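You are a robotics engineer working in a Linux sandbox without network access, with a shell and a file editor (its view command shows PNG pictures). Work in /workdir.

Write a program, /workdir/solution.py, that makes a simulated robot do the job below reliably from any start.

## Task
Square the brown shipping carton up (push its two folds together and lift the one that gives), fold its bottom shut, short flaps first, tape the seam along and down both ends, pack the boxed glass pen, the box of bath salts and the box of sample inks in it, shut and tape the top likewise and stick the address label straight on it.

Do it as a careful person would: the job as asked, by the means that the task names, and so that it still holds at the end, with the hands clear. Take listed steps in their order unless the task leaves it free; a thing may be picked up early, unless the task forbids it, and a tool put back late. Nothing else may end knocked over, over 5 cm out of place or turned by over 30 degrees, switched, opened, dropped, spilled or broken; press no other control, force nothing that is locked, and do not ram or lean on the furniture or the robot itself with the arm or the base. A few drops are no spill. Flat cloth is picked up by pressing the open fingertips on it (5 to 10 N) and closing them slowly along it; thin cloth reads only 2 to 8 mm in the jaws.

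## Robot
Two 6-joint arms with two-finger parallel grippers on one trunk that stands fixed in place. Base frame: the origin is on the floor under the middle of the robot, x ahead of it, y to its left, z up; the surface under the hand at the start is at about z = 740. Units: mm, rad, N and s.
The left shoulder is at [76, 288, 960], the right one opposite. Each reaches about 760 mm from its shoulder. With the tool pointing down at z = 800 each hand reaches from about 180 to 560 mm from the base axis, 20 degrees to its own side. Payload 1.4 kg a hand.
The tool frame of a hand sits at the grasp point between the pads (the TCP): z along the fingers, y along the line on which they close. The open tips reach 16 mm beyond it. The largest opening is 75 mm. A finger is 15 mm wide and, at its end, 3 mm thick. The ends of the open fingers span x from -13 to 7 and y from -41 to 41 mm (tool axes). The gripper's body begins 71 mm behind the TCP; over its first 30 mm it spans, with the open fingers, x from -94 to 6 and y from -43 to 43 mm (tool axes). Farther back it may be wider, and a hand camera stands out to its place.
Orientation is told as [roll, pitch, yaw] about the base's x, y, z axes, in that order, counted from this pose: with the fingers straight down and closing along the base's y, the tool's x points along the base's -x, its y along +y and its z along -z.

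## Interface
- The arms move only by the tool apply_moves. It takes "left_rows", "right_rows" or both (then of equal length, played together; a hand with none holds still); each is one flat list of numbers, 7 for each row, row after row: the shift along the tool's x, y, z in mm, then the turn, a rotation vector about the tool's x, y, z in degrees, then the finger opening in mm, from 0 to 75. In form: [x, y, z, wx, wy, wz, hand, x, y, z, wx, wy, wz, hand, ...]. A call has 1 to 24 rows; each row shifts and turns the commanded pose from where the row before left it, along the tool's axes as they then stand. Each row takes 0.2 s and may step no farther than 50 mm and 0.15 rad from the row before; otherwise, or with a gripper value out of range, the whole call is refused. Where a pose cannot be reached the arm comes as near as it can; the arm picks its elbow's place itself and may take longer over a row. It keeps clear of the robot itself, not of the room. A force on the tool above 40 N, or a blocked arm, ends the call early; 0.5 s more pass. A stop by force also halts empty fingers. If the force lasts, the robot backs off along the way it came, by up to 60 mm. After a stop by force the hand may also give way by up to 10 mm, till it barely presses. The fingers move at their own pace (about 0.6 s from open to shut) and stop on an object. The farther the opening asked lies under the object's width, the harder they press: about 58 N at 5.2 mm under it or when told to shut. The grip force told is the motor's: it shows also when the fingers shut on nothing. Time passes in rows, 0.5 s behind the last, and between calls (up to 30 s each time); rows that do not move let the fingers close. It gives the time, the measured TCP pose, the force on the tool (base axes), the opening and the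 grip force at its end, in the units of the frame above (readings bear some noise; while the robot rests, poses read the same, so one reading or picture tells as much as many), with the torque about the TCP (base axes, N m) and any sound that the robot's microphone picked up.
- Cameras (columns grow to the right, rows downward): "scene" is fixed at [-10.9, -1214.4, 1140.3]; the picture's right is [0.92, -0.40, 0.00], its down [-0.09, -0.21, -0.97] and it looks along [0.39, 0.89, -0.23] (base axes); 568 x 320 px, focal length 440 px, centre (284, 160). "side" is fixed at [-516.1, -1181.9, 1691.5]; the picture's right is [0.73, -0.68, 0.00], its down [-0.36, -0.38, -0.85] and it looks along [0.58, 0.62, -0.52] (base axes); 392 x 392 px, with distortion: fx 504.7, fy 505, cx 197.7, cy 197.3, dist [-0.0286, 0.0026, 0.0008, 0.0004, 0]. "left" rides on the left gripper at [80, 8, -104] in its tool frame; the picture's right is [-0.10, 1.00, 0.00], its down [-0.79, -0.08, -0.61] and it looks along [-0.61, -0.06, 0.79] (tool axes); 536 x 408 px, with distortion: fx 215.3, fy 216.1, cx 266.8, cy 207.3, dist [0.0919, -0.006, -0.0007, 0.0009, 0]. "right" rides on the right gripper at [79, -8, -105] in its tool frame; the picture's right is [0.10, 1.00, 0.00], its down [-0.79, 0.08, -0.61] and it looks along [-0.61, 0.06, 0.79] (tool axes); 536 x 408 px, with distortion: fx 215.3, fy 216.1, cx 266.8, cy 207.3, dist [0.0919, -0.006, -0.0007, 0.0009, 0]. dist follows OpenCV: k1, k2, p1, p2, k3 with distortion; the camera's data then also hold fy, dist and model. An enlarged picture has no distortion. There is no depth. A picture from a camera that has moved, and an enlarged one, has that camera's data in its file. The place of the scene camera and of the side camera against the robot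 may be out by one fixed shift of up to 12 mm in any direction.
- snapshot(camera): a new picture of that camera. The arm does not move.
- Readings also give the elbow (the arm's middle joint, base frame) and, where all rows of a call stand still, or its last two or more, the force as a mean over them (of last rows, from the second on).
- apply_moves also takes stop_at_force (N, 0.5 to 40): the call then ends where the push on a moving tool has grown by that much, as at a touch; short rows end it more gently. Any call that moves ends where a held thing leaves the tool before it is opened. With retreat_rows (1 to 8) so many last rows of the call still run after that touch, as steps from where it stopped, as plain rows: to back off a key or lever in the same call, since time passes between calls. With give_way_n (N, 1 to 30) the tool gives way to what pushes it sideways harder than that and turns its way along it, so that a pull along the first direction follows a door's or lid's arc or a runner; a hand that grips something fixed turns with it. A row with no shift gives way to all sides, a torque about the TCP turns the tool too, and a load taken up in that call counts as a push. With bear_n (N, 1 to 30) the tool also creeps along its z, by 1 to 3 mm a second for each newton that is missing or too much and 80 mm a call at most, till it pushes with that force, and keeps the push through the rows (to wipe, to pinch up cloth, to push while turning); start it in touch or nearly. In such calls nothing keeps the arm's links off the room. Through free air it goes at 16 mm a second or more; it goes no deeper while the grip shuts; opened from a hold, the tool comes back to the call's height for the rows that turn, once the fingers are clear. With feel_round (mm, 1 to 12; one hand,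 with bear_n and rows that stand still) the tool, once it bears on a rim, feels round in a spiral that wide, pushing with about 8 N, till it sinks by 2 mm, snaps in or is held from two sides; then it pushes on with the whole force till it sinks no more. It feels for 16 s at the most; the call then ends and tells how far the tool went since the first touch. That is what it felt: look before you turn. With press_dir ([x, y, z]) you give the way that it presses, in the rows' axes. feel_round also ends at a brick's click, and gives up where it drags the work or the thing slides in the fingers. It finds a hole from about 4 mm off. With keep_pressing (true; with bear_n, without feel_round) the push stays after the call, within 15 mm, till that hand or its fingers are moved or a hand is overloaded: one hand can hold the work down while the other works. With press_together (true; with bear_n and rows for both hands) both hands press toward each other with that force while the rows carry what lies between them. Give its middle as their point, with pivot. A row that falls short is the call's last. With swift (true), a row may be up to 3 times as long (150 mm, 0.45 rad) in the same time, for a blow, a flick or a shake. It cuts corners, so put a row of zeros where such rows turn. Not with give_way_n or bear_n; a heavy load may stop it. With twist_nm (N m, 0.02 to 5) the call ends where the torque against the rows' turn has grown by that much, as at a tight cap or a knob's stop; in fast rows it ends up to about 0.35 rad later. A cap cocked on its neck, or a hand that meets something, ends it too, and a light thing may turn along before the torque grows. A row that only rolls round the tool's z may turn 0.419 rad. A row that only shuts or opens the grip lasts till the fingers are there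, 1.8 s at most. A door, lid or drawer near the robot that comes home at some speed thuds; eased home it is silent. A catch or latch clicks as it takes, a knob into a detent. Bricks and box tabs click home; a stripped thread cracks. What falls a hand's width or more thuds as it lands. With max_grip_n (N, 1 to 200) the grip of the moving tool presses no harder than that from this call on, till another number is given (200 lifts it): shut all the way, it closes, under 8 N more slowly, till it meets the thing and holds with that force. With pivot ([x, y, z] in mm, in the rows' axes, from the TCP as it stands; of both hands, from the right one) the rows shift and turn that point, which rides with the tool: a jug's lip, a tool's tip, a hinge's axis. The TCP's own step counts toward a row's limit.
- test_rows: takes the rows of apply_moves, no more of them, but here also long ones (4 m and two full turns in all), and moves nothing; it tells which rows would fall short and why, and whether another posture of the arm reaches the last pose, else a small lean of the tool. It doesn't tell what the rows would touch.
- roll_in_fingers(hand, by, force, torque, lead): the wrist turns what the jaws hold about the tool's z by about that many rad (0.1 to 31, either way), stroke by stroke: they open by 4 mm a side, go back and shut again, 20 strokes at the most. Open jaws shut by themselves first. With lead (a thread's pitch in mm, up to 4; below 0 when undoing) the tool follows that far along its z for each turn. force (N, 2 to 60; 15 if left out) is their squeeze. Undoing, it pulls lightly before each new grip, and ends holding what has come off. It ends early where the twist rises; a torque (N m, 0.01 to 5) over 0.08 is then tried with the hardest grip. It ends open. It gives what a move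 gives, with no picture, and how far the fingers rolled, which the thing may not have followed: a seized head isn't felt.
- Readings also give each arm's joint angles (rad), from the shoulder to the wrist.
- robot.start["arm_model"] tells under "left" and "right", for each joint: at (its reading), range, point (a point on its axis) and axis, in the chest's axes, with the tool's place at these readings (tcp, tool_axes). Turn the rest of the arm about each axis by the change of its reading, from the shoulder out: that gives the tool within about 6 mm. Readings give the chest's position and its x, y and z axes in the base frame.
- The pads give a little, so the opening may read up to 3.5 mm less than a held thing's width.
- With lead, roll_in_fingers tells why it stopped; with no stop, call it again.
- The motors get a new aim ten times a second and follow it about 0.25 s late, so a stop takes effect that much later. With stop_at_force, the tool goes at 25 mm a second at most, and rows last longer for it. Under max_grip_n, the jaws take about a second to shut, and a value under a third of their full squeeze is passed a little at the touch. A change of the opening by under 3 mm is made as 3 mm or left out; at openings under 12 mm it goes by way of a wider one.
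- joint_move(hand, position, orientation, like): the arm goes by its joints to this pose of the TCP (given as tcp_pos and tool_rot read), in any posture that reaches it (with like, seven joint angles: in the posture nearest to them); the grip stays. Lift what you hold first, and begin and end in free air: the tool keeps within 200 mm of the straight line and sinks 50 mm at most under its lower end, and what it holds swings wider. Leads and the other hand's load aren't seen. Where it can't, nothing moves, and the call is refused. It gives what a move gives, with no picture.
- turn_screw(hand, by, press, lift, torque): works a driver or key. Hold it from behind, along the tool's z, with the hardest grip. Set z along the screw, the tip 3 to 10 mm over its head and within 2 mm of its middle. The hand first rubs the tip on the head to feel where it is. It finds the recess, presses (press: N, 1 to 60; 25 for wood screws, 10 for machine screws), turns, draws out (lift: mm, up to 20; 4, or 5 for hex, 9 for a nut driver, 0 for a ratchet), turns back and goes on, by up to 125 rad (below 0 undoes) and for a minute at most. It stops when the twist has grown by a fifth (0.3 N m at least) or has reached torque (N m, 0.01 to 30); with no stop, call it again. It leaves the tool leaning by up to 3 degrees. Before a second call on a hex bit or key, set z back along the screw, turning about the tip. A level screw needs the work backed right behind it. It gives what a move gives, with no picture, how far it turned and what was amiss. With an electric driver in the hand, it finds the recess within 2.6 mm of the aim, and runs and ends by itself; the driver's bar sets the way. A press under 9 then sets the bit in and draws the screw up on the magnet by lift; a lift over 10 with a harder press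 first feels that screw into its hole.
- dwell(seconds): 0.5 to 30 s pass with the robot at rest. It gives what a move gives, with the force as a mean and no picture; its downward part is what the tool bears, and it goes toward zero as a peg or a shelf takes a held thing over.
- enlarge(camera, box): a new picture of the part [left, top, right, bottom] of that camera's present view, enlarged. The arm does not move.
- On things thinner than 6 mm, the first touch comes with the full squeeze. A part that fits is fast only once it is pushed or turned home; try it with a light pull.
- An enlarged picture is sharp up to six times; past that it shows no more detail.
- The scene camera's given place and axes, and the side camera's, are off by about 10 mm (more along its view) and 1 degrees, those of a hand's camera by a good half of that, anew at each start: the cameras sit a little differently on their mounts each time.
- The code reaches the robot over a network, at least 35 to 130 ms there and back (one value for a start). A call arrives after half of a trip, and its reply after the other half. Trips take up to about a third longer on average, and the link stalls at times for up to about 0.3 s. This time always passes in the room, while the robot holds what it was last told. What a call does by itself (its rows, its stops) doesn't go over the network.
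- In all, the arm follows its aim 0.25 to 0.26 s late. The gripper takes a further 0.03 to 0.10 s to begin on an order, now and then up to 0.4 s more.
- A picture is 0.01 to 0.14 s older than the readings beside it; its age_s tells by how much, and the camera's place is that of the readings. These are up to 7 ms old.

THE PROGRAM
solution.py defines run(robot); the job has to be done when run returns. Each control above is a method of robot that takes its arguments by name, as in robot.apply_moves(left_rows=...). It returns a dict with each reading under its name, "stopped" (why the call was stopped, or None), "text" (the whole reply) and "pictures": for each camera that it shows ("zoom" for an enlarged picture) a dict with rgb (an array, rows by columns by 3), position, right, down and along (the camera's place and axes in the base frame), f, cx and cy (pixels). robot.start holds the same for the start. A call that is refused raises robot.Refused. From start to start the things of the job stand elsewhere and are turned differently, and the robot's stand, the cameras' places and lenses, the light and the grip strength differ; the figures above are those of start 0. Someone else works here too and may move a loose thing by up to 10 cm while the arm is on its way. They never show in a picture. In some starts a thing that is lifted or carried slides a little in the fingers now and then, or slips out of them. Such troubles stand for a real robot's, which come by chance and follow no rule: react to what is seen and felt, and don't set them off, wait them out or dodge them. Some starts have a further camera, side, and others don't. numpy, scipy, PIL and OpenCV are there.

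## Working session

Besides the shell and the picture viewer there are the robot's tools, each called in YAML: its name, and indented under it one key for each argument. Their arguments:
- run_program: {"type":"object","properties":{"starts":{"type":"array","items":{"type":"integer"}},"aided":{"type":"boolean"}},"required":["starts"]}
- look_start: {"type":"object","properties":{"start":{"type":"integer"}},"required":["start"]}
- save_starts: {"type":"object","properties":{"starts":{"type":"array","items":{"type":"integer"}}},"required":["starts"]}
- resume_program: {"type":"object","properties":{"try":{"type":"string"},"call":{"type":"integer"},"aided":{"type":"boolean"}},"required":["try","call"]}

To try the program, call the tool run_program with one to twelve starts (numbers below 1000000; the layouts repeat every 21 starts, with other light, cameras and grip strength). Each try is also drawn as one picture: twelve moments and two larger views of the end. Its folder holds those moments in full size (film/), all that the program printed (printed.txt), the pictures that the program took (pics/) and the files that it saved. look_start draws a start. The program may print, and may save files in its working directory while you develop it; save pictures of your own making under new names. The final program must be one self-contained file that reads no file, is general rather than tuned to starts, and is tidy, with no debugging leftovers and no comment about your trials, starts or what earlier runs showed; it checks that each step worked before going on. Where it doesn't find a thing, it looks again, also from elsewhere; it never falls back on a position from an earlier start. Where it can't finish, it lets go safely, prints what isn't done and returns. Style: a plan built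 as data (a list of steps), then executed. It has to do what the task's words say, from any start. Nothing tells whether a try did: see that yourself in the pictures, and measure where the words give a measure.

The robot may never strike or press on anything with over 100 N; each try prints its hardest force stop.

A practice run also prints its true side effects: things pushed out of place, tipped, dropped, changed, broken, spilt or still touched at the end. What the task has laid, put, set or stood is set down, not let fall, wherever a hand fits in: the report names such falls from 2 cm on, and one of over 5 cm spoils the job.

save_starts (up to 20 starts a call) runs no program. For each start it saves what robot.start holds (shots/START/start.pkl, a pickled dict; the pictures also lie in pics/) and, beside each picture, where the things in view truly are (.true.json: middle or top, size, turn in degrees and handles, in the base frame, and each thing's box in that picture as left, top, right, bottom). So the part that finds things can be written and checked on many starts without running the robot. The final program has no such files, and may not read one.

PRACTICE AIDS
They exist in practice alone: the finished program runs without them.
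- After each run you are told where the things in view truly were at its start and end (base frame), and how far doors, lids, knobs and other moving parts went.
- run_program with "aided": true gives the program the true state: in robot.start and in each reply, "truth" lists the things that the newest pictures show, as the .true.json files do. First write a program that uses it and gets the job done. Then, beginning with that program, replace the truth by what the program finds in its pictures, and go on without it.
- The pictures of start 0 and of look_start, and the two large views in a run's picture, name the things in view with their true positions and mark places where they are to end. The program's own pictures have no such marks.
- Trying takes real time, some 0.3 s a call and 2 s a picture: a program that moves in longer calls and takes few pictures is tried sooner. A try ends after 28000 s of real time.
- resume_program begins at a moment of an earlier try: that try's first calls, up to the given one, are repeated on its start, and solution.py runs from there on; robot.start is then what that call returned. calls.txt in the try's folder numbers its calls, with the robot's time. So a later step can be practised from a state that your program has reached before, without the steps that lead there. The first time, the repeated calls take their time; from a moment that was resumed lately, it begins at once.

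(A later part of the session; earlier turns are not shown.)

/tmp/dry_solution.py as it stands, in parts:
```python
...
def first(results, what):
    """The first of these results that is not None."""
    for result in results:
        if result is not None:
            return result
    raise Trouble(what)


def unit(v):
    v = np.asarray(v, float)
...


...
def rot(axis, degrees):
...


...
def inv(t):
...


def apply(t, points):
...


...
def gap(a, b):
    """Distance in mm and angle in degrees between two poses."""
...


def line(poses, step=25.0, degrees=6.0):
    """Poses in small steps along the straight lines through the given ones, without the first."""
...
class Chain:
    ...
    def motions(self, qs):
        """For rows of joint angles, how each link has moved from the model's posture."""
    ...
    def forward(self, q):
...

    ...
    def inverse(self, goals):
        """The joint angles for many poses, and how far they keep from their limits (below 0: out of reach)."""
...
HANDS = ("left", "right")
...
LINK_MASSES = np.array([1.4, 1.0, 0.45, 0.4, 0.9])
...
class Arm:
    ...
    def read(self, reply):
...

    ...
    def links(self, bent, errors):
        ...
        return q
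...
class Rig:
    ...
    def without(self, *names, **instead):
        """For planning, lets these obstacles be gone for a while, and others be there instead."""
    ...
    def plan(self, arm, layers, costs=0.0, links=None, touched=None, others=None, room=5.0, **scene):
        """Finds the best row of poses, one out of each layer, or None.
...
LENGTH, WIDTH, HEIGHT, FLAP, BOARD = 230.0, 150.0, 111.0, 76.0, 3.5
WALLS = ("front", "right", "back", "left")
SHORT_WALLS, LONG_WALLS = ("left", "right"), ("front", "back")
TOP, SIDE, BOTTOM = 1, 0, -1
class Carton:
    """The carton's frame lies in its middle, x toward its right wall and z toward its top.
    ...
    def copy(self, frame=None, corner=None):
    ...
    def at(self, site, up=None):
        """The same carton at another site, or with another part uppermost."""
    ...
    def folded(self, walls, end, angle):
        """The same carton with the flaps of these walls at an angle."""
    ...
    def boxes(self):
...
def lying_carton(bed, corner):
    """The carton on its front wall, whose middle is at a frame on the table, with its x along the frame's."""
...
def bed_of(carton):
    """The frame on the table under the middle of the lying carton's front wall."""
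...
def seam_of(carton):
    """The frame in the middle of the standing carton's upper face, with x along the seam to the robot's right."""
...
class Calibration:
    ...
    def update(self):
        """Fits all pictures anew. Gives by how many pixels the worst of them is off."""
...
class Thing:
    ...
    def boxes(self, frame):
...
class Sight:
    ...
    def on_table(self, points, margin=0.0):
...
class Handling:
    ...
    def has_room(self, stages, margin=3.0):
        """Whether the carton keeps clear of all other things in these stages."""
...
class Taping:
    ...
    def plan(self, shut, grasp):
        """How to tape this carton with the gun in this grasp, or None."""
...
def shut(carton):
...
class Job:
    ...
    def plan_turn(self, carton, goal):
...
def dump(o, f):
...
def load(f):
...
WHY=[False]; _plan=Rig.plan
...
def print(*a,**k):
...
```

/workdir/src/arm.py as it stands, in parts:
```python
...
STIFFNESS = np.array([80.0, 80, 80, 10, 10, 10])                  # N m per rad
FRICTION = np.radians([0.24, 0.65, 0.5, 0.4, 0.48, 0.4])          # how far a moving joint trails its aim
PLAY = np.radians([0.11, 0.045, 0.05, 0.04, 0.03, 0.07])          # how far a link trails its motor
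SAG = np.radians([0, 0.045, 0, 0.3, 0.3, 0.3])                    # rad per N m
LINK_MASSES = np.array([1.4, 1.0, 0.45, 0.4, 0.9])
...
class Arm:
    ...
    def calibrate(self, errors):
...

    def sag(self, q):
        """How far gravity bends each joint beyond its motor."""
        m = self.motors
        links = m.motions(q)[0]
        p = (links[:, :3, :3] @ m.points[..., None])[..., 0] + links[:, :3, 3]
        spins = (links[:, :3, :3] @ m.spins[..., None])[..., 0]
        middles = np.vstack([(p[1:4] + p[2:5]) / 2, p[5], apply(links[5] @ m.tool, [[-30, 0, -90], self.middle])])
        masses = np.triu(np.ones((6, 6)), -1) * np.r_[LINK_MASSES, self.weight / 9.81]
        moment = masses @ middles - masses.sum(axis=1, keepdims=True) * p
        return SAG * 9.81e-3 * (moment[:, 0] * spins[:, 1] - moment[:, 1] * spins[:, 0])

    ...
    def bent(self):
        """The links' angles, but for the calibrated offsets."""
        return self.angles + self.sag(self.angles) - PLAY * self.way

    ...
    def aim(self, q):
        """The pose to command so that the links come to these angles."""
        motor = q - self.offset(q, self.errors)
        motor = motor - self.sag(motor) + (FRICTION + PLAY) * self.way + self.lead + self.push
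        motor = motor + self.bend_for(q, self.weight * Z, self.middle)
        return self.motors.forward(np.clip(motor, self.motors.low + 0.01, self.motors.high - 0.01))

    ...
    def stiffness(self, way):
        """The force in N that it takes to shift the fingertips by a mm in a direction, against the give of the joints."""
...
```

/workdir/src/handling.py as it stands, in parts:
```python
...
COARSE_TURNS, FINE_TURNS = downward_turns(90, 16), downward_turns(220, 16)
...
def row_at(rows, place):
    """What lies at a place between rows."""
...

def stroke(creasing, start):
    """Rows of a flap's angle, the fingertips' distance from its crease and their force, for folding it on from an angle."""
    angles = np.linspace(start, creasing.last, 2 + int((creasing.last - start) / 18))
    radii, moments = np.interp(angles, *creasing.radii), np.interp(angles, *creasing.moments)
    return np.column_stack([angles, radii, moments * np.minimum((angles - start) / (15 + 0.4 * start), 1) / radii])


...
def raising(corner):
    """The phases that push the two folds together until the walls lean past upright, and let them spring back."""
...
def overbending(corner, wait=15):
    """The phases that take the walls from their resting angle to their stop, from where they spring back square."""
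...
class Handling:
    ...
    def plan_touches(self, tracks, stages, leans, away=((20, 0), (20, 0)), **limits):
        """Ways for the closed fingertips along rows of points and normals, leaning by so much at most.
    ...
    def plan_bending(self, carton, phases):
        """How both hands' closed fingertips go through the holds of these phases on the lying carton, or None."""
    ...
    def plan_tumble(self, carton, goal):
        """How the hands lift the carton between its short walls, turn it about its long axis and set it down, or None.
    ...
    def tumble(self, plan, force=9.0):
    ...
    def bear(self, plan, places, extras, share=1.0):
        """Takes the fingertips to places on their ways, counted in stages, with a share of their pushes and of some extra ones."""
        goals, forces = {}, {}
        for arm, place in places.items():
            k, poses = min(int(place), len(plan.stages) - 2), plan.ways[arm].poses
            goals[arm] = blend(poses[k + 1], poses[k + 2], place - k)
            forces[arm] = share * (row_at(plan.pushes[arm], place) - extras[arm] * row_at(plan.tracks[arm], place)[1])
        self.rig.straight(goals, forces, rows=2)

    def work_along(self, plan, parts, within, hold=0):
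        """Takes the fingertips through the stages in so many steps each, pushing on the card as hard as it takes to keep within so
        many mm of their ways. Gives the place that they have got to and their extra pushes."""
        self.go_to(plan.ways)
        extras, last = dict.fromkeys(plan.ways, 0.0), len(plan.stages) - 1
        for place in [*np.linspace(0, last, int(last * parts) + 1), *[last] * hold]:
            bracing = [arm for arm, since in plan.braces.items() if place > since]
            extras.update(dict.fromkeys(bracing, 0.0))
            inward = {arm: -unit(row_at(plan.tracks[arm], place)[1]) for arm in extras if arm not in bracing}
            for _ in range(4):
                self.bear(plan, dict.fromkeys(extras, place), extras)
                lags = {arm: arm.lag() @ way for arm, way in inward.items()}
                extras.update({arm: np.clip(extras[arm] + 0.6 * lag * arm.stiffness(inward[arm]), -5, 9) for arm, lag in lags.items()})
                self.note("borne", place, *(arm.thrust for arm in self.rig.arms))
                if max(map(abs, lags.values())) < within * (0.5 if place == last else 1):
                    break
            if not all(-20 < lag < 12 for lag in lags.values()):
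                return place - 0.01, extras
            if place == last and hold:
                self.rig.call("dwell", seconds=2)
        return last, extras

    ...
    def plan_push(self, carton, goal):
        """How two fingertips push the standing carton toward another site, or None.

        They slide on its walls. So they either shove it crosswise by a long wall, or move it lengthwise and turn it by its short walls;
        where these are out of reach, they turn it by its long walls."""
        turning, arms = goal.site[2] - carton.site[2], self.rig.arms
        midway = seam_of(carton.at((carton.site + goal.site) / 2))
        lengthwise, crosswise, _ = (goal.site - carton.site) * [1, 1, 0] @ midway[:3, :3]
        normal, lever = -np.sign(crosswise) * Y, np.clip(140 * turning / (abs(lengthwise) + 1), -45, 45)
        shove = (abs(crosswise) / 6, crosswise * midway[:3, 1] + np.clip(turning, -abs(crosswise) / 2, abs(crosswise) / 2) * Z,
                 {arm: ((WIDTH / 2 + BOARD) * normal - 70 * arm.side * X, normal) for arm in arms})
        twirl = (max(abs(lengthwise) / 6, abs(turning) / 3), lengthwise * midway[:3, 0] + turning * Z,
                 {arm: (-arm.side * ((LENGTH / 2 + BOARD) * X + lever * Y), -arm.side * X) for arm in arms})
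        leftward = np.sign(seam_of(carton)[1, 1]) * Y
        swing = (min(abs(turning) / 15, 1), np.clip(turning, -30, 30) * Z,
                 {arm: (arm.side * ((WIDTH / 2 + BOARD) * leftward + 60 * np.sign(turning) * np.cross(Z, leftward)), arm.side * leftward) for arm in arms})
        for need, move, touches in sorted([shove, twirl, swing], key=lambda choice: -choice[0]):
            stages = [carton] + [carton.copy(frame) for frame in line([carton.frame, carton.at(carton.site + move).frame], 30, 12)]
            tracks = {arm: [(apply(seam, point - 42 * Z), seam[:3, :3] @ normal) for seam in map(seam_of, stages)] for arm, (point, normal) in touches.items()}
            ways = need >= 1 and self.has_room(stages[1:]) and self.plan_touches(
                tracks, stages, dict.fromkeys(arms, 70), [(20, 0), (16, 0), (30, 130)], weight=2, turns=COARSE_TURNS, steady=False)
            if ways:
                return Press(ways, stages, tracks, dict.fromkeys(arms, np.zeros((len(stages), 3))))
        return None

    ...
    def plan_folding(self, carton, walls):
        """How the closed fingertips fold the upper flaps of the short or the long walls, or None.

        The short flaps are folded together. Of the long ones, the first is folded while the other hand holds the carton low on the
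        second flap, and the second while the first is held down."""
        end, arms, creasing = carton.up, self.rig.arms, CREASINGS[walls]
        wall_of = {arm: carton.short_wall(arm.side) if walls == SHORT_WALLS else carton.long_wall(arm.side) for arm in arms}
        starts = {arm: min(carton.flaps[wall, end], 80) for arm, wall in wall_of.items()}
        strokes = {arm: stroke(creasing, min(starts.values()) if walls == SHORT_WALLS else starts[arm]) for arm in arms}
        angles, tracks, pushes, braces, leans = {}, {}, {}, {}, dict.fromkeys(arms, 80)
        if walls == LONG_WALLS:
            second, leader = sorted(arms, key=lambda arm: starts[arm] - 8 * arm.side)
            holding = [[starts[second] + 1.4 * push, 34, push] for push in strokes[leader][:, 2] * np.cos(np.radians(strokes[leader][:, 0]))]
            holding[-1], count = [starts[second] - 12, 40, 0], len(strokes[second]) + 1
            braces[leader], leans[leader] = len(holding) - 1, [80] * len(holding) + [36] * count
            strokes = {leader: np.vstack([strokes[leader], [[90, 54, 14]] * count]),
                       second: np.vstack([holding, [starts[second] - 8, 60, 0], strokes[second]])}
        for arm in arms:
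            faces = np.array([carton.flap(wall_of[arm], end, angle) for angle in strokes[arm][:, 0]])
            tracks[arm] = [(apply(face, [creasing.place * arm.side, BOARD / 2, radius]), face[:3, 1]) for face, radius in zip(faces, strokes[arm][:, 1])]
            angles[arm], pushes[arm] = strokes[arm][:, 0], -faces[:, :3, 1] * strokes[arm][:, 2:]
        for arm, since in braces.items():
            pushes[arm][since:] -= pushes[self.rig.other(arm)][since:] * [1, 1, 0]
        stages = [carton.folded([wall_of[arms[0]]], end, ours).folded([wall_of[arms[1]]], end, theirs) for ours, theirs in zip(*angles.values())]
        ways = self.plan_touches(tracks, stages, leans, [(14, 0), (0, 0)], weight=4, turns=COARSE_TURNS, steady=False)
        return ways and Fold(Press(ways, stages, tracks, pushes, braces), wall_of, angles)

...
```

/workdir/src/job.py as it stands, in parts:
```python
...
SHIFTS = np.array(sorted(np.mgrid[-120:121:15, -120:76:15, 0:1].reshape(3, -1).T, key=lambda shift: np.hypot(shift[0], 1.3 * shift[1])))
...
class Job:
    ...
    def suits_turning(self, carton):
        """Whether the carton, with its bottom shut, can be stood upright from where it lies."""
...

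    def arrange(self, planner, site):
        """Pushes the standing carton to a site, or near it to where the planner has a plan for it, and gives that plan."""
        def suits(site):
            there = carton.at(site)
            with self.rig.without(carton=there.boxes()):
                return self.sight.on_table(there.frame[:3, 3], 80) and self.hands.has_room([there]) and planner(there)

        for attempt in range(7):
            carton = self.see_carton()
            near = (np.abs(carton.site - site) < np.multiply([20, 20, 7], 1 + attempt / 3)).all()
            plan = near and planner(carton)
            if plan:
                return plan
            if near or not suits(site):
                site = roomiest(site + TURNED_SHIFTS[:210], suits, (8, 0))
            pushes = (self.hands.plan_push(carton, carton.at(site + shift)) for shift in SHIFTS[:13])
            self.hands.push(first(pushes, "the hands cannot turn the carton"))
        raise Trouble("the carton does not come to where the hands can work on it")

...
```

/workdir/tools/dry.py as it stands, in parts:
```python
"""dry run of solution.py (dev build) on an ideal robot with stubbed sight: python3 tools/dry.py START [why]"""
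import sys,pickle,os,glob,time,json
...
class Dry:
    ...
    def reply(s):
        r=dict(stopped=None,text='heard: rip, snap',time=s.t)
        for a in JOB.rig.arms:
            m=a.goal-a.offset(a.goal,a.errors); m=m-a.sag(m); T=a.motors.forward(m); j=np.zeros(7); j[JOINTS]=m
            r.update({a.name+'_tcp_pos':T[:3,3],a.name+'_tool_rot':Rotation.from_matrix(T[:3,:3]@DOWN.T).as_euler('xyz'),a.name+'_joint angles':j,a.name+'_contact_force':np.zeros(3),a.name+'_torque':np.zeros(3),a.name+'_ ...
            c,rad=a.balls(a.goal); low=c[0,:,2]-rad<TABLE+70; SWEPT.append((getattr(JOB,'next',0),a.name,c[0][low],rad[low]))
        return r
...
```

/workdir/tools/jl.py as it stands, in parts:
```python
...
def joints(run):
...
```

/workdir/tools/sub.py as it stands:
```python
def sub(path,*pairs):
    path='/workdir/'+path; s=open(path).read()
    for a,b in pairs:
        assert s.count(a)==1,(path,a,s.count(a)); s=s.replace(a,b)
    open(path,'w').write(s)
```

```bash
cd /workdir && cat tools/jl.py | head -20; python3 tools/jl.py 084_start14 left 228 236; python3 tools/jl.py 084_start14 right 228 236; grep -n "arrived" runs/084_start16/log.txt | sed -n '/11[0-9][0-9]s/p' | cut -c1-100
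```

```text
import pickle,sys,numpy as np
np.set_printoptions(precision=2,suppress=True,linewidth=200)
def joints(run):
    out=[]
    with open(f'/workdir/runs/{run}/joints.pkl','rb') as h:
        while True:
            try: out.append(pickle.load(h))
            except EOFError: return out
if __name__=='__main__':
    last=None
    for n,name,where,goal,q,way,lead,push,w,rows,ang,sent in joints(sys.argv[1]):
        if name==sys.argv[2]:
            if int(sys.argv[3])<=n<=int(sys.argv[4]): print(n,where[:8],'goal',np.degrees(goal).round(1),'d',np.degrees(goal-last).round(1),'way',way.astype(int),'res',np.degrees(goal-q),'lead',np.degrees(lead).round(1))
            last=goal
228 travel>< goal [23.5 58.2 60.  14.8 20.3 71.7] d [-29.1  46.5 -15.1 -43.1 -68.9 135.2] way [ 1  1 -1 -1 -1  1] res [ 0.07  0.26  0.14  0.49 -0.02 -0.19] lead [0. 0. 0. 0. 0. 0.]
230 settle>< goal [23.5 58.2 60.  14.8 20.3 71.7] d [0. 0. 0. 0. 0. 0.] way [ 1  1  1  1 -1 -1] res [ 0.07 -0.03 -0.05 -0.52  0.03  0.48] lead [ 0.   0.2  0.1  0.3  0.  -0.2]
231 settle>< goal [23.5 58.2 60.  14.8 20.3 71.7] d [0. 0. 0. 0. 0. 0.] way [ 1  1  1 -1 -1  1] res [ 0.07 -0.14 -0.05 -0.61  0.03  0.5 ] lead [0.  0.2 0.1 0.  0.  0.1]
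232 settle>< goal [23.5 58.2 60.  14.8 20.3 71.7] d [0. 0. 0. 0. 0. 0.] way [ 1 -1  1 -1 -1  1] res [ 0.07 -0.11 -0.05 -0.21  0.14  0.21] lead [ 0.   0.1  0.1 -0.4  0.   0.5]
233 straight goal [24.8 56.  64.6 10.  21.3 74.2] d [ 1.3 -2.2  4.6 -4.8  1.   2.5] way [ 1 -1  1 -1  1  1] res [ 0.1  -0.32 -0.46 -0.16 -0.16  0.21] lead [ 0.   0.   0.  -0.   0.   0.1]
234 straight goal [25.1 55.7 65.3  9.4 21.5 74.5] d [ 0.2 -0.3  0.6 -0.7  0.2  0.4] way [ 1 -1  1 -1  1  1] res [ 0.03 -0.12 -1.09  0.66  0.01 -0.1 ] lead [ 0.   0.   0.  -0.   0.   0.1]
235 straight goal [25.3 55.4 65.9  8.7 21.6 74.9] d [ 0.2 -0.3  0.6 -0.7  0.2  0.4] way [ 1 -1  1 -1  1  1] res [ 0.01 -0.43 -0.46 -0.3   0.17  0.05] lead [ 0.   0.   0.  -0.   0.   0.1]
236 straight goal [25.3 55.2 66.2  8.5 21.7 75. ] d [ 0.1 -0.1  0.2 -0.2  0.1  0.1] way [ 1 -1  1 -1  1  1] res [ 0.09 -0.37 -0.46 -0.48  0.12  0.13] lead [ 0.  0.  0. -0.  0.  0.]
229 travel>< goal [ -4.9 -34.  144.9  14.6  58.9  25. ] d [ 15.2 -43.6  46.6 -61.2  14.8 -72.1] way [-1 -1  1 -1 -1  1] res [ 0.64 -0.1   0.68 -0.52  0.65  0.51] lead [0. 0. 0. 0. 0. 0.]
230 settle>< goal [ -4.9 -34.  144.9  14.6  58.9  25. ] d [0. 0. 0. 0. 0. 0.] way [ 1 -1  1 -1  1  1] res [ 0.16 -0.08 -0.13 -0.13 -0.1  -0.3 ] lead [ 0.3  0.   0.5 -0.4  0.3  0.4]
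231 settle>< goal [ -4.9 -34.  144.9  14.6  58.9  25. ] d [0. 0. 0. 0. 0. 0.] way [ 1 -1 -1 -1  1 -1] res [-0.26  0.03  0.06 -0.01 -0.39  0.07] lead [ 0.4  0.   0.5 -0.5  0.3  0.3]
233 straight goal [ -2.  -31.2 143.9  11.9  61.2  26.9] d [ 2.9  2.8 -1.  -2.7  2.4  1.9] way [ 1  1 -1 -1  1  1] res [ 0.03 -0.59  0.02 -0.55 -0.21  0.07] lead [ 0.1  0.   0.2 -0.1  0.1  0.1]
234 straight goal [ -0.7 -29.7 143.6  10.3  62.3  27.8] d [ 1.4  1.5 -0.4 -1.5  1.1  0.9] way [ 1  1 -1 -1  1  1] res [ 0.27 -0.76 -0.11 -0.22 -0.03 -0.12] lead [ 0.   0.   0.2 -0.   0.   0. ]
235 straight goal [  0.6 -28.2 143.1   8.8  63.4  28.6] d [ 1.3  1.5 -0.4 -1.5  1.1  0.8] way [ 1  1 -1 -1  1  1] res [ 0.2  -0.56 -0.05  0.35 -0.59 -0.13] lead [ 0.   0.   0.1 -0.   0.   0. ]
236 straight goal [  1.7 -26.7 143.    7.2  64.3  29.3] d [ 1.1  1.5 -0.2 -1.6  0.9  0.7] way [ 1  1 -1 -1  1  1] res [ 0.48 -0.69 -0.09 -0.76 -1.35  0.48] lead [ 0.   0.   0.1 -0.   0.   0. ]
311:654 1118s   . arrived l[2.6 1.  0.1] r[-0.6  0.2 -1.2] | [445.1, -164.0, 3.2] up1.00 c87.4 [90,9
326:676 1152s   . arrived l[ 1.6 -1.  -0.7] r[-1.   0.6 -1.7] | [444.1, -170.1, 39.8] up1.00 c87.4 [
```

```bash
cd /workdir && cat > /tmp/reg.py <<'E'
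exec(open('/workdir/tools/lib.py').read())
sys.path.insert(0,'/workdir/tools'); from jl import joints
np.set_printoptions(precision=2,suppress=True,linewidth=200)
def grav(arm,q):
    m=arm.motors; links=m.motions(q)[0]
    p=(links[:,:3,:3]@m.points[...,None])[...,0]+links[:,:3,3]; spins=(links[:,:3,:3]@m.spins[...,None])[...,0]
    middles=np.vstack([(p[1:4]+p[2:5])/2,p[5],apply(links[5]@m.tool,[[-30,0,-90]])])
    masses=np.triu(np.ones((6,5)),-1)*LINK_MASSES
    mom=masses@middles-masses.sum(axis=1,keepdims=True)*p
    return 9.81e-3*(mom[:,0]*spins[:,1]-mom[:,1]*spins[:,0])
D=[]
for d in sorted(glob.glob('/workdir/runs/08[24]_*')):
    job=load(sorted(glob.glob(d+'/ck_*.pkl'))[0]); job=job['job'] if isinstance(job,dict) else job; job=job[0] if isinstance(job,tuple) else job
    last={}
    for n,name,where,goal,q,way,lead,push,w,rows,ang,sent in joints(d[14:]):
        arm=getattr(job.rig,name)
        if name in last and n>60 and w==0 and not push.any() and ('travel' in where or 'straight' in where):
            D.append((d[14:],name,where.split('>')[0],n,goal-last[name],way,np.degrees(goal-q+lead),grav(arm,q),goal,rows))
        last[name]=goal
pickle.dump(D,open('/tmp/D.pkl','wb')); print(len(D))
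for j in (0,1,2,3,4,5):
    for kind in ('travel','straight'):
        R=[r for r in D if r[2]==kind and abs(r[4][j])>0.02]
        A=np.array([[1,r[5][j],r[7][j],r[5][j]*abs(r[7][j])] for r in R]); y=np.array([r[6][j] for r in R]); ok=np.abs(y)<2
        c=np.linalg.lstsq(A[ok],y[ok],rcond=1e-6)[0]
        print('J',j,kind,len(R),'mean',y[ok].mean().round(2),'sd',y[ok].std().round(2),'fit 1,way,g,way|g|',c.round(3).tolist(),'sd',(y-A@c)[ok].std().round(2),'g',A[:,2].mean().round(1),A[:,2].std().round(1))
for j in (1,2):
  for name in HANDS:
    out=[]
    for run in sorted({r[0] for r in D}):
        R=[r for r in D if r[0]==run and r[1]==name and abs(r[4][j])>0.02 and abs(r[6][j])<2]
        A=np.array([[1,r[5][j]] for r in R]); y=np.array([r[6][j] for r in R]); c=np.linalg.lstsq(A,y,rcond=None)[0]; out.append(f'{c[0]:.2f}/{c[1]:.2f}/{(y-A@c).std():.2f}')
    print(j,name,*out)
E
python3 /tmp/reg.py
```

```text
2490
J 0 travel 1188 mean -0.02 sd 0.31 fit 1,way,g,way|g| [-0.028, 0.029, 0.0, 0.0] sd 0.31 g 0.0 0.0
J 0 straight 500 mean 0.01 sd 0.19 fit 1,way,g,way|g| [0.007, 0.055, 0.0, 0.0] sd 0.18 g 0.0 0.0
J 1 travel 1188 mean 0.03 sd 0.5 fit 1,way,g,way|g| [-0.074, -0.507, -0.001, 0.064] sd 0.46 g 9.2 3.3
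J 1 straight 920 mean -0.15 sd 0.48 fit 1,way,g,way|g| [-0.126, -0.591, -0.002, 0.078] sd 0.38 g 10.6 2.4
J 2 travel 1190 mean -0.13 sd 0.62 fit 1,way,g,way|g| [0.274, -0.225, -0.07, 0.048] sd 0.61 g 5.6 0.9
J 2 straight 954 mean -0.07 sd 0.53 fit 1,way,g,way|g| [0.028, 0.226, -0.02, -0.039] sd 0.53 g 5.3 0.9
J 3 travel 1198 mean 0.04 sd 0.58 fit 1,way,g,way|g| [-0.05, -0.053, 0.171, 0.148] sd 0.57 g 0.6 0.6
J 3 straight 1059 mean 0.0 sd 0.57 fit 1,way,g,way|g| [-0.091, -0.055, 0.174, 0.133] sd 0.55 g 0.5 0.7
J 4 travel 1142 mean -0.05 sd 0.29 fit 1,way,g,way|g| [0.006, -0.076, -0.151, 0.311] sd 0.27 g 0.2 0.3
J 4 straight 371 mean -0.03 sd 0.29 fit 1,way,g,way|g| [0.049, -0.018, -0.206, 0.181] sd 0.27 g 0.3 0.3
J 5 travel 1206 mean 0.01 sd 0.35 fit 1,way,g,way|g| [0.023, 0.034, 0.641, -0.103] sd 0.35 g -0.0 0.1
J 5 straight 433 mean 0.07 sd 0.43 fit 1,way,g,way|g| [0.087, 0.09, 0.432, -1.38] sd 0.43 g -0.0 0.1
1 left -0.05/0.15/0.35 -0.20/0.20/0.02 0.10/0.02/0.55 0.02/0.21/0.50 0.01/0.18/0.43 -0.01/0.06/0.39 -0.01/0.22/0.40 0.05/0.14/0.39 0.07/0.12/0.40 -0.08/0.18/0.36
1 right -0.24/0.20/0.52 0.49/0.31/0.78 0.06/0.17/0.45 -0.10/0.14/0.52 -0.05/0.06/0.40 -0.40/0.24/0.50 0.01/-0.03/0.27 -0.05/0.11/0.31 0.03/0.12/0.35 -0.01/0.02/0.43
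2 left 0.03/-0.05/0.46 0.40/0.27/0.00 -0.72/0.01/0.51 -0.08/-0.06/0.60 -0.19/0.13/0.57 -0.22/0.05/0.41 -0.18/-0.07/0.58 -0.27/0.08/0.44 -0.19/-0.00/0.59 -0.06/0.02/0.43
2 right 0.07/-0.06/0.55 -0.75/0.03/0.80 0.15/0.03/0.53 0.20/0.09/0.69 -0.10/0.05/0.59 0.27/0.04/0.48 -0.12/0.04/0.32 0.10/0.02/0.43 -0.05/0.06/0.48 -0.36/-0.01/0.50
```

```bash
cd /workdir && cat > /tmp/reg2.py <<'E'
import pickle,numpy as np
np.set_printoptions(precision=2,suppress=True,linewidth=200)
D=[r for r in pickle.load(open('/tmp/D.pkl','rb')) if r[0].startswith('084')]
for j in (1,2,3):
  for kind in ('travel','straight'):
    R=[r for r in D if r[2]==kind and abs(r[4][j])>0.02 and abs(r[6][j])<2.5]
    y=np.array([r[6][j] for r in R]); w=np.array([r[5][j] for r in R]); g=np.array([r[7][j] for r in R]); q=np.array([r[8] for r in R]); d=np.degrees(np.array([r[4] for r in R])); rows=np.array([r[9] for r in R])
    W=np.array([r[5] for r in R]); arm=np.array([r[0]+r[1] for r in R]); oh=(arm[:,None]==np.unique(arm)).astype(float); one=np.ones(len(y))
    def fit(*cols):
        A=np.column_stack(cols); c=np.linalg.lstsq(A,y,rcond=1e-8)[0]; return (y-A@c).std().round(2),c
    base=[one,w,g,w*np.abs(g)]
    print('J',j,kind,len(y),'sd',y.std().round(2),'base',*fit(*base),'| +otherways',*fit(*base,W[:,[k for k in (1,2,3) if k!=j]]),'| per arm',fit(oh,oh*w[:,None],g,w*np.abs(g))[0],'| speed',fit(*base,np.clip(d[:,1:4]/rows[:,None],-5,5))[0],fit(*base,np.clip(d[:,1:4]/rows[:,None],-5,5))[1][4:])
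    best=[]
    for per in np.arange(3,120,0.25):
        s,c=np.sin(np.degrees(q[:,j])/per*2*np.pi),np.cos(np.degrees(q[:,j])/per*2*np.pi)
        best.append((fit(oh,w,g,w*np.abs(g),oh*s[:,None],oh*c[:,None])[0],fit(oh,w,g,w*np.abs(g),oh*(s*w)[:,None],oh*(c*w)[:,None])[0],per))
    b=np.array(best); print('    ripple',b[b[:,0].argmin()],b[b[:,1].argmin()],np.median(b,0))
E
python3 /tmp/reg2.py
```

```text
J 1 travel 715 sd 0.49 base 0.45 [-0.   -0.42 -0.01  0.06] | +otherways 0.45 [ 0.01 -0.42 -0.01  0.06 -0.01  0.01] | per arm 0.43 | speed 0.45 [-0.04 -0.03 -0.  ]
    ripple [0.42 0.42 3.25] [0.42 0.42 3.25] [ 0.42  0.42 61.38]
J 1 straight 582 sd 0.46 base 0.34 [-0.11 -0.58 -0.    0.08] | +otherways 0.34 [-0.16 -0.6   0.    0.08 -0.03  0.02] | per arm 0.3 | speed 0.33 [0.12 0.08 0.08]
    ripple [0.3 0.3 3. ] [0.3 0.3 3. ] [ 0.3   0.31 61.38]
J 2 travel 714 sd 0.61 base 0.6 [ 0.29 -0.21 -0.07  0.05] | +otherways 0.6 [ 0.36 -0.22 -0.08  0.05 -0.04 -0.01] | per arm 0.55 | speed 0.6 [-0.01 -0.02  0.  ]
    ripple [ 0.54  0.54 12.  ] [0.55 0.54 5.  ] [ 0.55  0.55 61.38]
J 2 straight 607 sd 0.5 base 0.5 [ 0.25  0.24 -0.07 -0.04] | +otherways 0.49 [ 0.37 -0.06 -0.09  0.   -0.07 -0.12] | per arm 0.45 | speed 0.49 [-0.1  -0.08 -0.08]
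    ripple [ 0.44  0.45 10.5 ] [ 0.44  0.44 20.  ] [ 0.44  0.44 61.38]
J 3 travel 721 sd 0.54 base 0.53 [-0.   -0.05  0.06  0.15] | +otherways 0.53 [-0.   -0.05  0.06  0.14 -0.   -0.02] | per arm 0.51 | speed 0.53 [0.01 0.01 0.02]
    ripple [0.5 0.5 3. ] [0.5 0.5 3. ] [ 0.51  0.5  61.38]
J 3 straight 679 sd 0.52 base 0.5 [-0.04 -0.04  0.12  0.14] | +otherways 0.5 [-0.01  0.01  0.12  0.1   0.06  0.01] | per arm 0.47 | speed 0.5 [0.05 0.01 0.  ]
    ripple [0.47 0.48 6.5 ] [0.48 0.47 6.25] [ 0.48  0.47 61.38]
```

```bash
cd /workdir && cat > /tmp/reg3.py <<'E'
exec(open('/workdir/tools/lib.py').read())
np.set_printoptions(precision=2,suppress=True,linewidth=200)
for f in sorted(glob.glob('/workdir/runs/084_start1[36]/ck_*.pkl'))[::3]:
    job=load(f); job=job['job'] if isinstance(job,dict) else job; job=job[0] if isinstance(job,tuple) else job
    out=[]
    for a in job.rig.arms:
        q,_=a.motors.inverse(a.reading); out+=[np.round(gap(a.motors.forward(a.angles),a.reading),2),np.degrees(q[0]-a.angles)]
    print(f[-15:-4],*out)
E
python3 /tmp/reg3.py; grep -n "def checkpoint" -A10 dev/harness.py | cut -c1-200
```

```text
/ck_0055_s3 [0.33 0.05] [-0.02  0.04 -0.03 -0.03  0.   -0.08] [0.34 0.08] [ 0.03 -0.   -0.02  0.06 -0.    0.11]
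/ck_0122_s6 [0.65 0.15] [ 0.07  0.08  0.07 -0.02  0.04 -0.01] [0.24 0.03] [-0.01  0.04 -0.12  0.07 -0.01 -0.04]
/ck_0178_s9 [1.17 0.11] [ 0.07  0.13 -0.03 -0.02 -0.03 -0.01] [0.25 0.21] [-0.02 -0.17  0.13 -0.16  0.04 -0.03]
ck_0311_s12 [0.84 0.18] [ 0.1   0.15 -0.25  0.22  0.03 -0.16] [0.42 0.03] [-0.09  0.    0.02  0.05 -0.03 -0.12]
ck_0492_s15 [0.38 0.04] [ 0.07 -0.03  0.08 -0.07  0.02  0.1 ] [0.47 0.06] [ 0.02 -0.02  0.14 -0.17  0.01  0.04]
ck_0641_s18 [0.35 0.06] [ 0.01  0.08 -0.09  0.05  0.03 -0.02] [0.37 0.14] [-0.02 -0.05  0.08 -0.16  0.01 -0.04]
ck_0864_s21 [0.85 0.08] [ 0.1  -0.13  0.24 -0.39 -0.03  0.23] [0.62 0.06] [-0.03 -0.13  0.24 -0.14 -0.01  0.02]
ck_0888_s24 [0.62 0.09] [ 0.07  0.08  0.05 -0.05  0.02  0.05] [0.25 0.07] [-0.01 -0.01  0.04 -0.06  0.05  0.01]
/ck_0098_s5 [0.69 0.07] [-0.06 -0.01  0.08 -0.06  0.06 -0.07] [0.11 0.15] [ 0.04  0.02 -0.    0.   -0.   -0.11]
/ck_0156_s8 [0.69 0.09] [-0.01 -0.02 -0.08  0.02 -0.03 -0.02] [0.54 0.03] [-0.    0.11 -0.15  0.04 -0.03 -0.01]
ck_0233_s11 [0.28 0.1 ] [ 0.03  0.04 -0.1   0.09 -0.02 -0.09] [0.31 0.14] [-0.01  0.06 -0.05  0.13  0.    0.03]
ck_0434_s14 [0.72 0.08] [-0.06  0.04  0.1  -0.05 -0.07 -0.03] [0.55 0.22] [ 0.07 -0.08  0.02 -0.15  0.04  0.01]
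ck_0599_s17 [0.2  0.11] [-0.04 -0.01 -0.03  0.05 -0.09 -0.13] [0.42 0.15] [-0.01 -0.06  0.01  0.03  0.08  0.12]
ck_0877_s20 [0.69 0.1 ] [-0.07  0.1  -0.11  0.18 -0.01 -0.1 ] [0.11 0.05] [ 0.   -0.07  0.06 -0.05  0.03  0.06]
ck_0973_s23 [0.67 0.12] [-0.03 -0.07 -0.08  0.03  0.01 -0.02] [0.29 0.16] [-0.02 -0.13  0.23 -0.18 -0.1  -0.07]
57:def checkpoint(job, name):
58-    dump(dict(job=job, n=TAP.n, truth=TAP.truth, cams=TAP.cams), f'ck_{TAP.n:04d}_{name}.pkl'); log('CHECKPOINT', name)
59-def begin(robot, resume=None):
60-    global TAP
61-    TAP = Tap(robot)
62-    if resume:
63-        import glob
64-        d = load(sorted(glob.glob('/workdir/runs/' + resume))[-1]); TAP.n = d['n']; TAP.truth = d['truth']; TAP.cams = d['cams']; TAP.see(robot.start)
65-        d['job'].rig.heard=''; d['job'].rig.squeeze=d['job'].rig.wariness=0.0; [vars(a).setdefault('adrift',False) for a in d['job'].rig.arms]
66-        return d['job']
67-    TAP.cams = {c: Picture(p) for c, p in robot.start['pictures'].items()}
```

```bash
cd /workdir && cat > /tmp/e.py <<'E'
exec(open('/workdir/tools/sub.py').read())
sub('src/handling.py',
('''def stroke(creasing, start):''','''def inward_and_up(normal):
    """The direction into a surface, and the part of the upward one that lies in it."""
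    normal = unit(normal)
    return np.array([-normal, Z - normal[2] * normal])


def stroke(creasing, start):'''),
('''(row_at(plan.pushes[arm], place) - extras[arm] * row_at(plan.tracks[arm], place)[1])''','''(row_at(plan.pushes[arm], place) + extras[arm] @ inward_and_up(row_at(plan.tracks[arm], place)[1]))'''),
('''        """Takes the fingertips through the stages in so many steps each, pushing on the card as hard as it takes to keep within so
        many mm of their ways. Gives the place that they have got to and their extra pushes."""''',
'''        """Takes the fingertips through the stages in so many steps each, pushing into the card and up along it as hard as it takes to
        keep within so many mm of their ways. Gives the place that they have got to and their extra pushes."""'''),
('extras, last = dict.fromkeys(plan.ways, 0.0), len(plan.stages) - 1','extras, last = dict.fromkeys(plan.ways, np.zeros(2)), len(plan.stages) - 1'),
('''            extras.update(dict.fromkeys(bracing, 0.0))
            inward = {arm: -unit(row_at(plan.tracks[arm], place)[1]) for arm in extras if arm not in bracing}
''','''            extras.update(dict.fromkeys(bracing, np.zeros(2)))
            ways = {arm: inward_and_up(row_at(plan.tracks[arm], place)[1]) for arm in extras if arm not in bracing}
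'''),
('''                lags = {arm: arm.lag() @ way for arm, way in inward.items()}
                extras.update({arm: np.clip(extras[arm] + 0.6 * lag * arm.stiffness(inward[arm]), -5, 9) for arm, lag in lags.items()})
''','''                lags = np.array([ways[arm] @ arm.lag() for arm in ways])
                lags[:, 1] -= np.clip(lags[:, 1], -3, 3)
                for arm, lag in zip(ways, lags):
                    extras[arm] = np.clip(extras[arm] + 0.6 * lag * [arm.stiffness(ways[arm][0]), arm.stiffness(Z)], [-5, -3], [9, 5])
'''),
('if max(map(abs, lags.values())) < within * (0.5 if place == last else 1):','if np.abs(lags).max() < within * (0.5 if place == last else 1):'),
('if not all(-20 < lag < 12 for lag in lags.values()):','if np.abs(lags).max() > 20 or lags[:, 0].max() > 12:'),
('''            tracks[arm] = [(apply(face, [creasing.place * arm.side, BOARD / 2, radius]), face[:3, 1]) for face, radius in zip(faces, strokes[arm][:, 1])]
''','''            place = creasing.place * arm.side + apply(inv(faces[0]), carton.frame[:3, 3])[0]
            tracks[arm] = [(apply(face, [place, BOARD / 2, radius]), face[:3, 1]) for face, radius in zip(faces, strokes[arm][:, 1])]
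'''))
sub('src/arm.py',
('''FRICTION = np.radians([0.24, 0.65, 0.5, 0.4, 0.48, 0.4])          # how far a moving joint trails its aim
''','''FRICTION = np.radians([0.28, 0.12, 0.5, 0.35, 0.45, 0.44])        # how far a moving joint trails its aim
BINDING = np.radians([0, 0.072, 0, 0.14, 0.2, 0])                 # and how much farther for each N m that it bears
'''),
('''    def sag(self, q):
        """How far gravity bends each joint beyond its motor."""''','''    def torques(self, q):
        """What each joint bears of the weight of the arm and its load, in N m."""'''),
('return SAG * 9.81e-3 * (moment','return 9.81e-3 * (moment'),
('return self.angles + self.sag(self.angles) - PLAY * self.way','return self.angles + SAG * self.torques(self.angles) - PLAY * self.way'),
('''        motor = motor - self.sag(motor) + (FRICTION + PLAY) * self.way + self.lead + self.push
''','''        torques = self.torques(motor)
        motor = motor - SAG * torques + (FRICTION + BINDING * np.abs(torques) + PLAY) * self.way + self.lead + self.push
'''),
('SAG = np.radians([0, 0.045, 0, 0.3, 0.3, 0.3])                    # rad per N m','SAG = np.radians([0, 0.045, 0, 0.3, 0.3, 0.3])                    # how far a link bends beyond its motor for each N m'))
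sub('tools/dry.py',('m=m-a.sag(m)','m=m-SAG*a.torques(m)'))
E
python3 /tmp/e.py; grep -n "\.sag(" src/*.py dev/*.py
cat >> tools/lib.py <<'E'
def job_of(pat):
    job=load(sorted(glob.glob('/workdir/runs/'+pat))[-1])['job']; job.note=None; job.rig.squeeze=job.rig.wariness=0.0
    for a in job.rig.arms: a.calibrate(a.errors)
    return job
E
cat > /tmp/t.py <<'E'
exec(open('/workdir/tools/lib.py').read())
job=job_of('084_start14/ck_*s13*'); h=job.hands; c0=h.carton; arms=job.rig.arms
def push(carton,move,touches):
    stages = [carton] + [carton.copy(frame) for frame in line([carton.frame, carton.at(carton.site + move).frame], 30, 12)]
    tracks = {arm: [(apply(seam, point - 42 * Z), seam[:3, :3] @ normal) for seam in map(seam_of, stages)] for arm, (point, normal) in touches.items()}
    return h.plan_touches(tracks, stages, dict.fromkeys(arms, 70), [(20, 0), (16, 0), (30, 130)], weight=2, turns=COARSE_TURNS, steady=False)
tube=Carton(np.eye(4))
for name,c in (('B shut',c0),('B half',tube.folded(SHORT_WALLS,BOTTOM,90).folded(LONG_WALLS,BOTTOM,53).at([0,0,0],BOTTOM)),('B open',tube.at([0,0,0],BOTTOM)),('T open',tube.folded(WALLS,BOTTOM,90).at([0,0,0],TOP)),('T shut',shut(tube.folded(WALLS,BOTTOM,90).at([0,0,0],TOP)))):
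  for yaw in (3,20,40):
    out=[]
    for x in (440,470,500,530):
      for y in (-120,-180):
        carton=c.at([x,y,yaw]); move=-40*rot(Z,yaw)@X; lw=np.sign(seam_of(carton)[1,1])*Y; normal=np.sign(seam_of(carton)[0,1])*Y
        with job.rig.without(carton=carton.boxes()):
            a=push(carton,move,{arm: ((WIDTH / 2 + BOARD) * normal - 70 * arm.side * X, normal) for arm in arms})
            b=push(carton,move,{arm: (arm.side*(WIDTH / 2 + BOARD) * lw, arm.side*lw) for arm in arms})
            t=h.plan_tumble(carton,carton.at(carton.site+move))
        out.append('-S'[bool(a)]+'-G'[bool(b)]+'-C'[bool(t)])
    print(name,yaw,*out)
E
python3 /tmp/t.py
```

```text
B shut 3 --C --C --C --C --C --C --C --C
B shut 20 -GC -GC -GC -GC --C --- --- ---
B shut 40 -G- -G- -G- -G- -G- -G- -G- -G-
B half 3 --C --C --C --C --C --C --C --C
B half 20 -GC -G- -GC -G- --C --- --- ---
B half 40 -G- -G- -G- -G- -G- -G- -G- -G-
B open 3 --C --C --C --C --C --C --C --C
B open 20 -GC -G- -GC --- --C --- --- ---
B open 40 -G- -G- -G- -G- -G- -G- -G- -G-
T open 3 --- --C --- --- --- --- --- ---
T open 20 --C -G- --- --- --C --- --- ---
T open 40 -G- -G- --- -G- --- -G- --- -G-
T shut 3 --- --C --- --- --- --- --- ---
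T shut 20 --C -G- --- --- --C --- --- ---
T shut 40 -G- -G- -G- -G- --- -G- --- -G-
```

```bash
cd /workdir && cat > /tmp/e.py <<'E'
exec(open('/workdir/tools/sub.py').read())
sub('src/handling.py',
('''        They slide on its walls. So they either shove it crosswise by a long wall, or move it lengthwise and turn it by its short walls;
        where these are out of reach, they turn it by its long walls."""
''','''        They slide on its walls. So they either shove it crosswise by a long wall, or move it lengthwise and turn it by its short walls;
        where these are out of reach, they guide or turn it between its long walls."""
        def between_long_walls(lever):
            leftward = np.sign(seam_of(carton)[1, 1]) * Y
            return {arm: (arm.side * ((WIDTH / 2 + BOARD) * leftward + lever * np.cross(Z, leftward)), arm.side * leftward) for arm in arms}

'''),
('''        leftward = np.sign(seam_of(carton)[1, 1]) * Y
        swing = (min(abs(turning) / 15, 1), np.clip(turning, -30, 30) * Z,
                 {arm: (arm.side * ((WIDTH / 2 + BOARD) * leftward + 60 * np.sign(turning) * np.cross(Z, leftward)), arm.side * leftward) for arm in arms})
        for need, move, touches in sorted([shove, twirl, swing], key''','''        guide = (abs(crosswise) / 7, crosswise * midway[:3, 1], between_long_walls(0))
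        swing = (min(abs(turning) / 15, 1), np.clip(turning, -30, 30) * Z, between_long_walls(60 * np.sign(turning)))
        for need, move, touches in sorted([shove, twirl, guide, swing], key'''))
sub('src/job.py',
('''    def arrange(self, planner, site):
        """Pushes the standing carton''','''    def bring_nearer(self, site):
        """Pushes the standing carton toward a site or, where no push helps, carries it there."""
        def remoteness(carton):
            return np.linalg.norm((carton.site - site) * [1, 1, 2])

        hands, carton = self.hands, self.hands.carton
        goals = [carton.at(site + shift) for shift in SHIFTS[:13]]
        pushes = filter(None, (hands.plan_push(carton, goal) for goal in goals))
        push = next((push for push in pushes if remoteness(push.stages[-1]) < 0.85 * remoteness(carton)), None)
        if push:
            hands.push(push)
        else:
            hands.tumble(first((hands.plan_tumble(carton, goal) for goal in goals), "the hands cannot move the carton"))

    def arrange(self, planner, site):
        """Brings the standing carton'''),
('np.multiply([20, 20, 7], 1 + attempt / 3)).all()\n            plan','np.multiply([20, 20, 7], 1 + attempt / 3 + self.attempt / 2)).all()\n            plan'),
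('''            pushes = (self.hands.plan_push(carton, carton.at(site + shift)) for shift in SHIFTS[:13])
            self.hands.push(first(pushes, "the hands cannot turn the carton"))
''','''            self.bring_nearer(site)
'''))
E
python3 /tmp/e.py
cat > /tmp/t.py <<'E'
exec(open('/workdir/tools/lib.py').read())
job=job_of('084_start15/ck_*s4*'); h=job.hands; rig=job.rig
tube=Carton(np.eye(4)); tray=tube.folded(WALLS,BOTTOM,90)
print(job.sites,job.stands,job.landings,job.label.frame[:3,3],job.sight.table[:2,3])
xs=range(290,471,20); ys=range(-200,-381,-20)
def amap(name,f):
    t0=time.time(); print(name,list(xs))
    for y in ys: print(y,*[''.join(f(np.array([x,y,yaw])) for yaw in (-5,3,11)) for x in xs])
    print(round(time.time()-t0),'s')
with rig.without(job.gun.name,*job.goods):
    amap('turning',lambda s:'.#'[bool(job.suits_turning(tray.at(s,SIDE)))])
    def lying(s):
        c=tube.at(s,SIDE)
        return 't' if not job.sight.on_table(c.frame[:3,3],70) else 'r' if not h.plan_bending(c,raising(2)) else 'o' if not h.plan_bending(c,overbending(64)) else 'u' if not job.plan_tumble(c,BOTTOM,3) else '#'
    amap('lying',lying)
E
python3 /tmp/t.py
```

```text
{1: array([ 435, -180,    3]), -1: array([ 430, -185,    3]), 0: array([ 320., -215.,    3.])} {1: array([ 315., -240.,    3.]), -1: array([ 430., -185.,    3.])} {-1: array([ 430, -185,    3]), 1: array([ 435, -180,    3])} [488.   16.5 816. ] [ 195.9 -963.9]
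turning [290, 310, 330, 350, 370, 390, 410, 430, 450, 470]
-200 ... ... ... ... ... ... ... ... ... ...
-220 ... ... ... ... ... ... ... ... ... ...
-240 ... .#. ... ... ... ... ... ... ... ...
-260 ... ##. .#. ... ... ... ... ... ... ...
-280 ... ##. ##. .#. ... ... ... ... ... ...
-300 ... #.. #.. #.. ... ... ... ... ... ...
-320 ... ... #.. #.. #.. ... ... ... ... ...
-340 ... ... ... ... ... ... ... ... ... ...
-360 ... ... ... ... ... ... ... ... ... ...
-380 ... ... ... ... ... ... ... ... ... ...
19 s
lying [290, 310, 330, 350, 370, 390, 410, 430, 450, 470]
-200 orr oor rrr rrr rrr rrr rrr rrr rrr rrr
-220 orr oor rou roo rrr rrr rrr rrr rrr rrr
-240 urr o#r oou roo rro rrr rrr rrr rrr rrr
-260 urr uur ouu rou roo rro rrr rrr rrr rrr
-280 urr uur uuu uuu rou rru rrr rrr rrr rrr
-300 urr uur uuu uuu ruu rru rru rrr rrr rrr
-320 urr uur uuu uuu uuu ruu rru rru rrr rrr
-340 urr uur uuu uuu uuu uuu ruu rru rru rrr
-360 urr uur uuu uuu uuu uuu uuu uuu ruu rur
-380 urr uur uuo uuo uuo uuo uuo ruo ruo rur
82 s
```

```bash
cd /workdir && cat > /tmp/t.py <<'E'
exec(open('/workdir/tools/lib.py').read())
job=job_of('084_start15/ck_*s4*'); h=job.hands; rig=job.rig
tube=Carton(np.eye(4)); tray=tube.folded(WALLS,BOTTOM,90); WHY[0]='print'
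print({k:len(v) for k,v in rig.obstacles.items()}, job.label.frame.round(2))
with rig.without(job.gun.name,*job.goods):
  for s in ([330,-220,3],[350,-240,3],[350,-260,3],[370,-280,3],[400,-300,3],[420,-320,3],[350,-240,11]):
    c=tube.at(s,SIDE); print(s)
    for n,ph in (('raise',raising(2)),('over',overbending(64))):
        st=[lying_carton(bed_of(c),x.corner) for p in ph for x in p.holds]
        print(' ',n,'room',h.has_room(st[::2]),bool(h.plan_bending(c,ph)))
    print('  up',bool(job.plan_turn(c,c.at(s,BOTTOM))),bool(job.plan_turn(c,c.at([430,-185,3],BOTTOM))))
E
python3 /tmp/t.py | cut -c1-200
```

```text
{'room': 3, 'label': 2, 'tape gun': 3, 'pen': 1, 'bath salts': 1, 'inks': 1, 'carton': 12} [[  1.    0.    0.  488. ]
 [ -0.    1.    0.   16.5]
 [  0.    0.    1.  816. ]
 [  0.    0.    0.    1. ]]
[330, -220, 3]
  raise room True True
  over room False False
  up True True
[350, -240, 3]
  raise room True True
  over room False False
  up True True
[350, -260, 3]
  raise room True True
  over room False False
  no plan right 12 layers: no chain
  no plan right 12 layers: no chain
  no plan right 12 layers: no chain
  no plan right 12 layers: no chain
  up False False
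[370, -280, 3]
  raise room True True
  no plan left 20 layers: 8:0['label']
  over room True False
  no plan right 12 layers: 5:reach(-2) 6:reach(-3) 7:reach(-3) 8:reach(-2) 9:reach(-0) 11:reach(-3)
  no plan right 12 layers: 5:reach(-2) 6:reach(-3) 7:reach(-3) 8:reach(-2) 9:reach(-0) 11:reach(-3)
  no plan right 12 layers: no chain
  no plan right 12 layers: no chain
  up False False
[400, -300, 3]
  no plan left 23 layers: 17:-0['touched']
  raise room True False
  no plan left 20 layers: 8:-4['touched']
  over room True False
  no plan right 12 layers: 0:reach(-2) 3:reach(-1) 4:reach(-4) 5:reach(-6) 6:reach(-7) 7:reach(-7) 8:reach(-6) 9:reach(-4) 10:reach(-2) 11:reach(-7)
  no plan right 12 layers: 0:reach(-2) 3:reach(-1) 4:reach(-4) 5:reach(-6) 6:reach(-7) 7:reach(-7) 8:reach(-6) 9:reach(-4) 10:reach(-2) 11:reach(-7)
  no plan right 12 layers: 0:reach(-2)
  no plan right 12 layers: 0:reach(-2)
  up False False
[420, -320, 3]
  no plan left 23 layers: 17:-0['touched']
  raise room True False
  over room True True
  no plan right 12 layers: 0:reach(-7) 1:reach(-1) 2:reach(-3) 3:reach(-6) 4:reach(-9) 5:reach(-11) 6:reach(-12) 7:reach(-12) 8:reach(-11) 9:reach(-9) 10:reach(-7) 11:reach(-13)
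  no plan right 12 layers: 0:reach(-7) 1:reach(-1) 2:reach(-3) 3:reach(-6) 4:reach(-9) 5:reach(-11) 6:reach(-12) 7:reach(-12) 8:reach(-11) 9:reach(-9) 10:reach(-7) 11:reach(-13)
  no plan left 12 layers: no chain
  up False False
[350, -240, 11]
  raise room True True
  over room False False
  no plan right 11 layers: 4:reach(-1) 5:reach(-3) 6:reach(-4) 7:reach(-3) 8:reach(-1) 10:reach(-3)
  no plan right 11 layers: 4:reach(-1) 5:reach(-3) 6:reach(-4) 7:reach(-3) 8:reach(-1) 10:reach(-3)
  up False True
```

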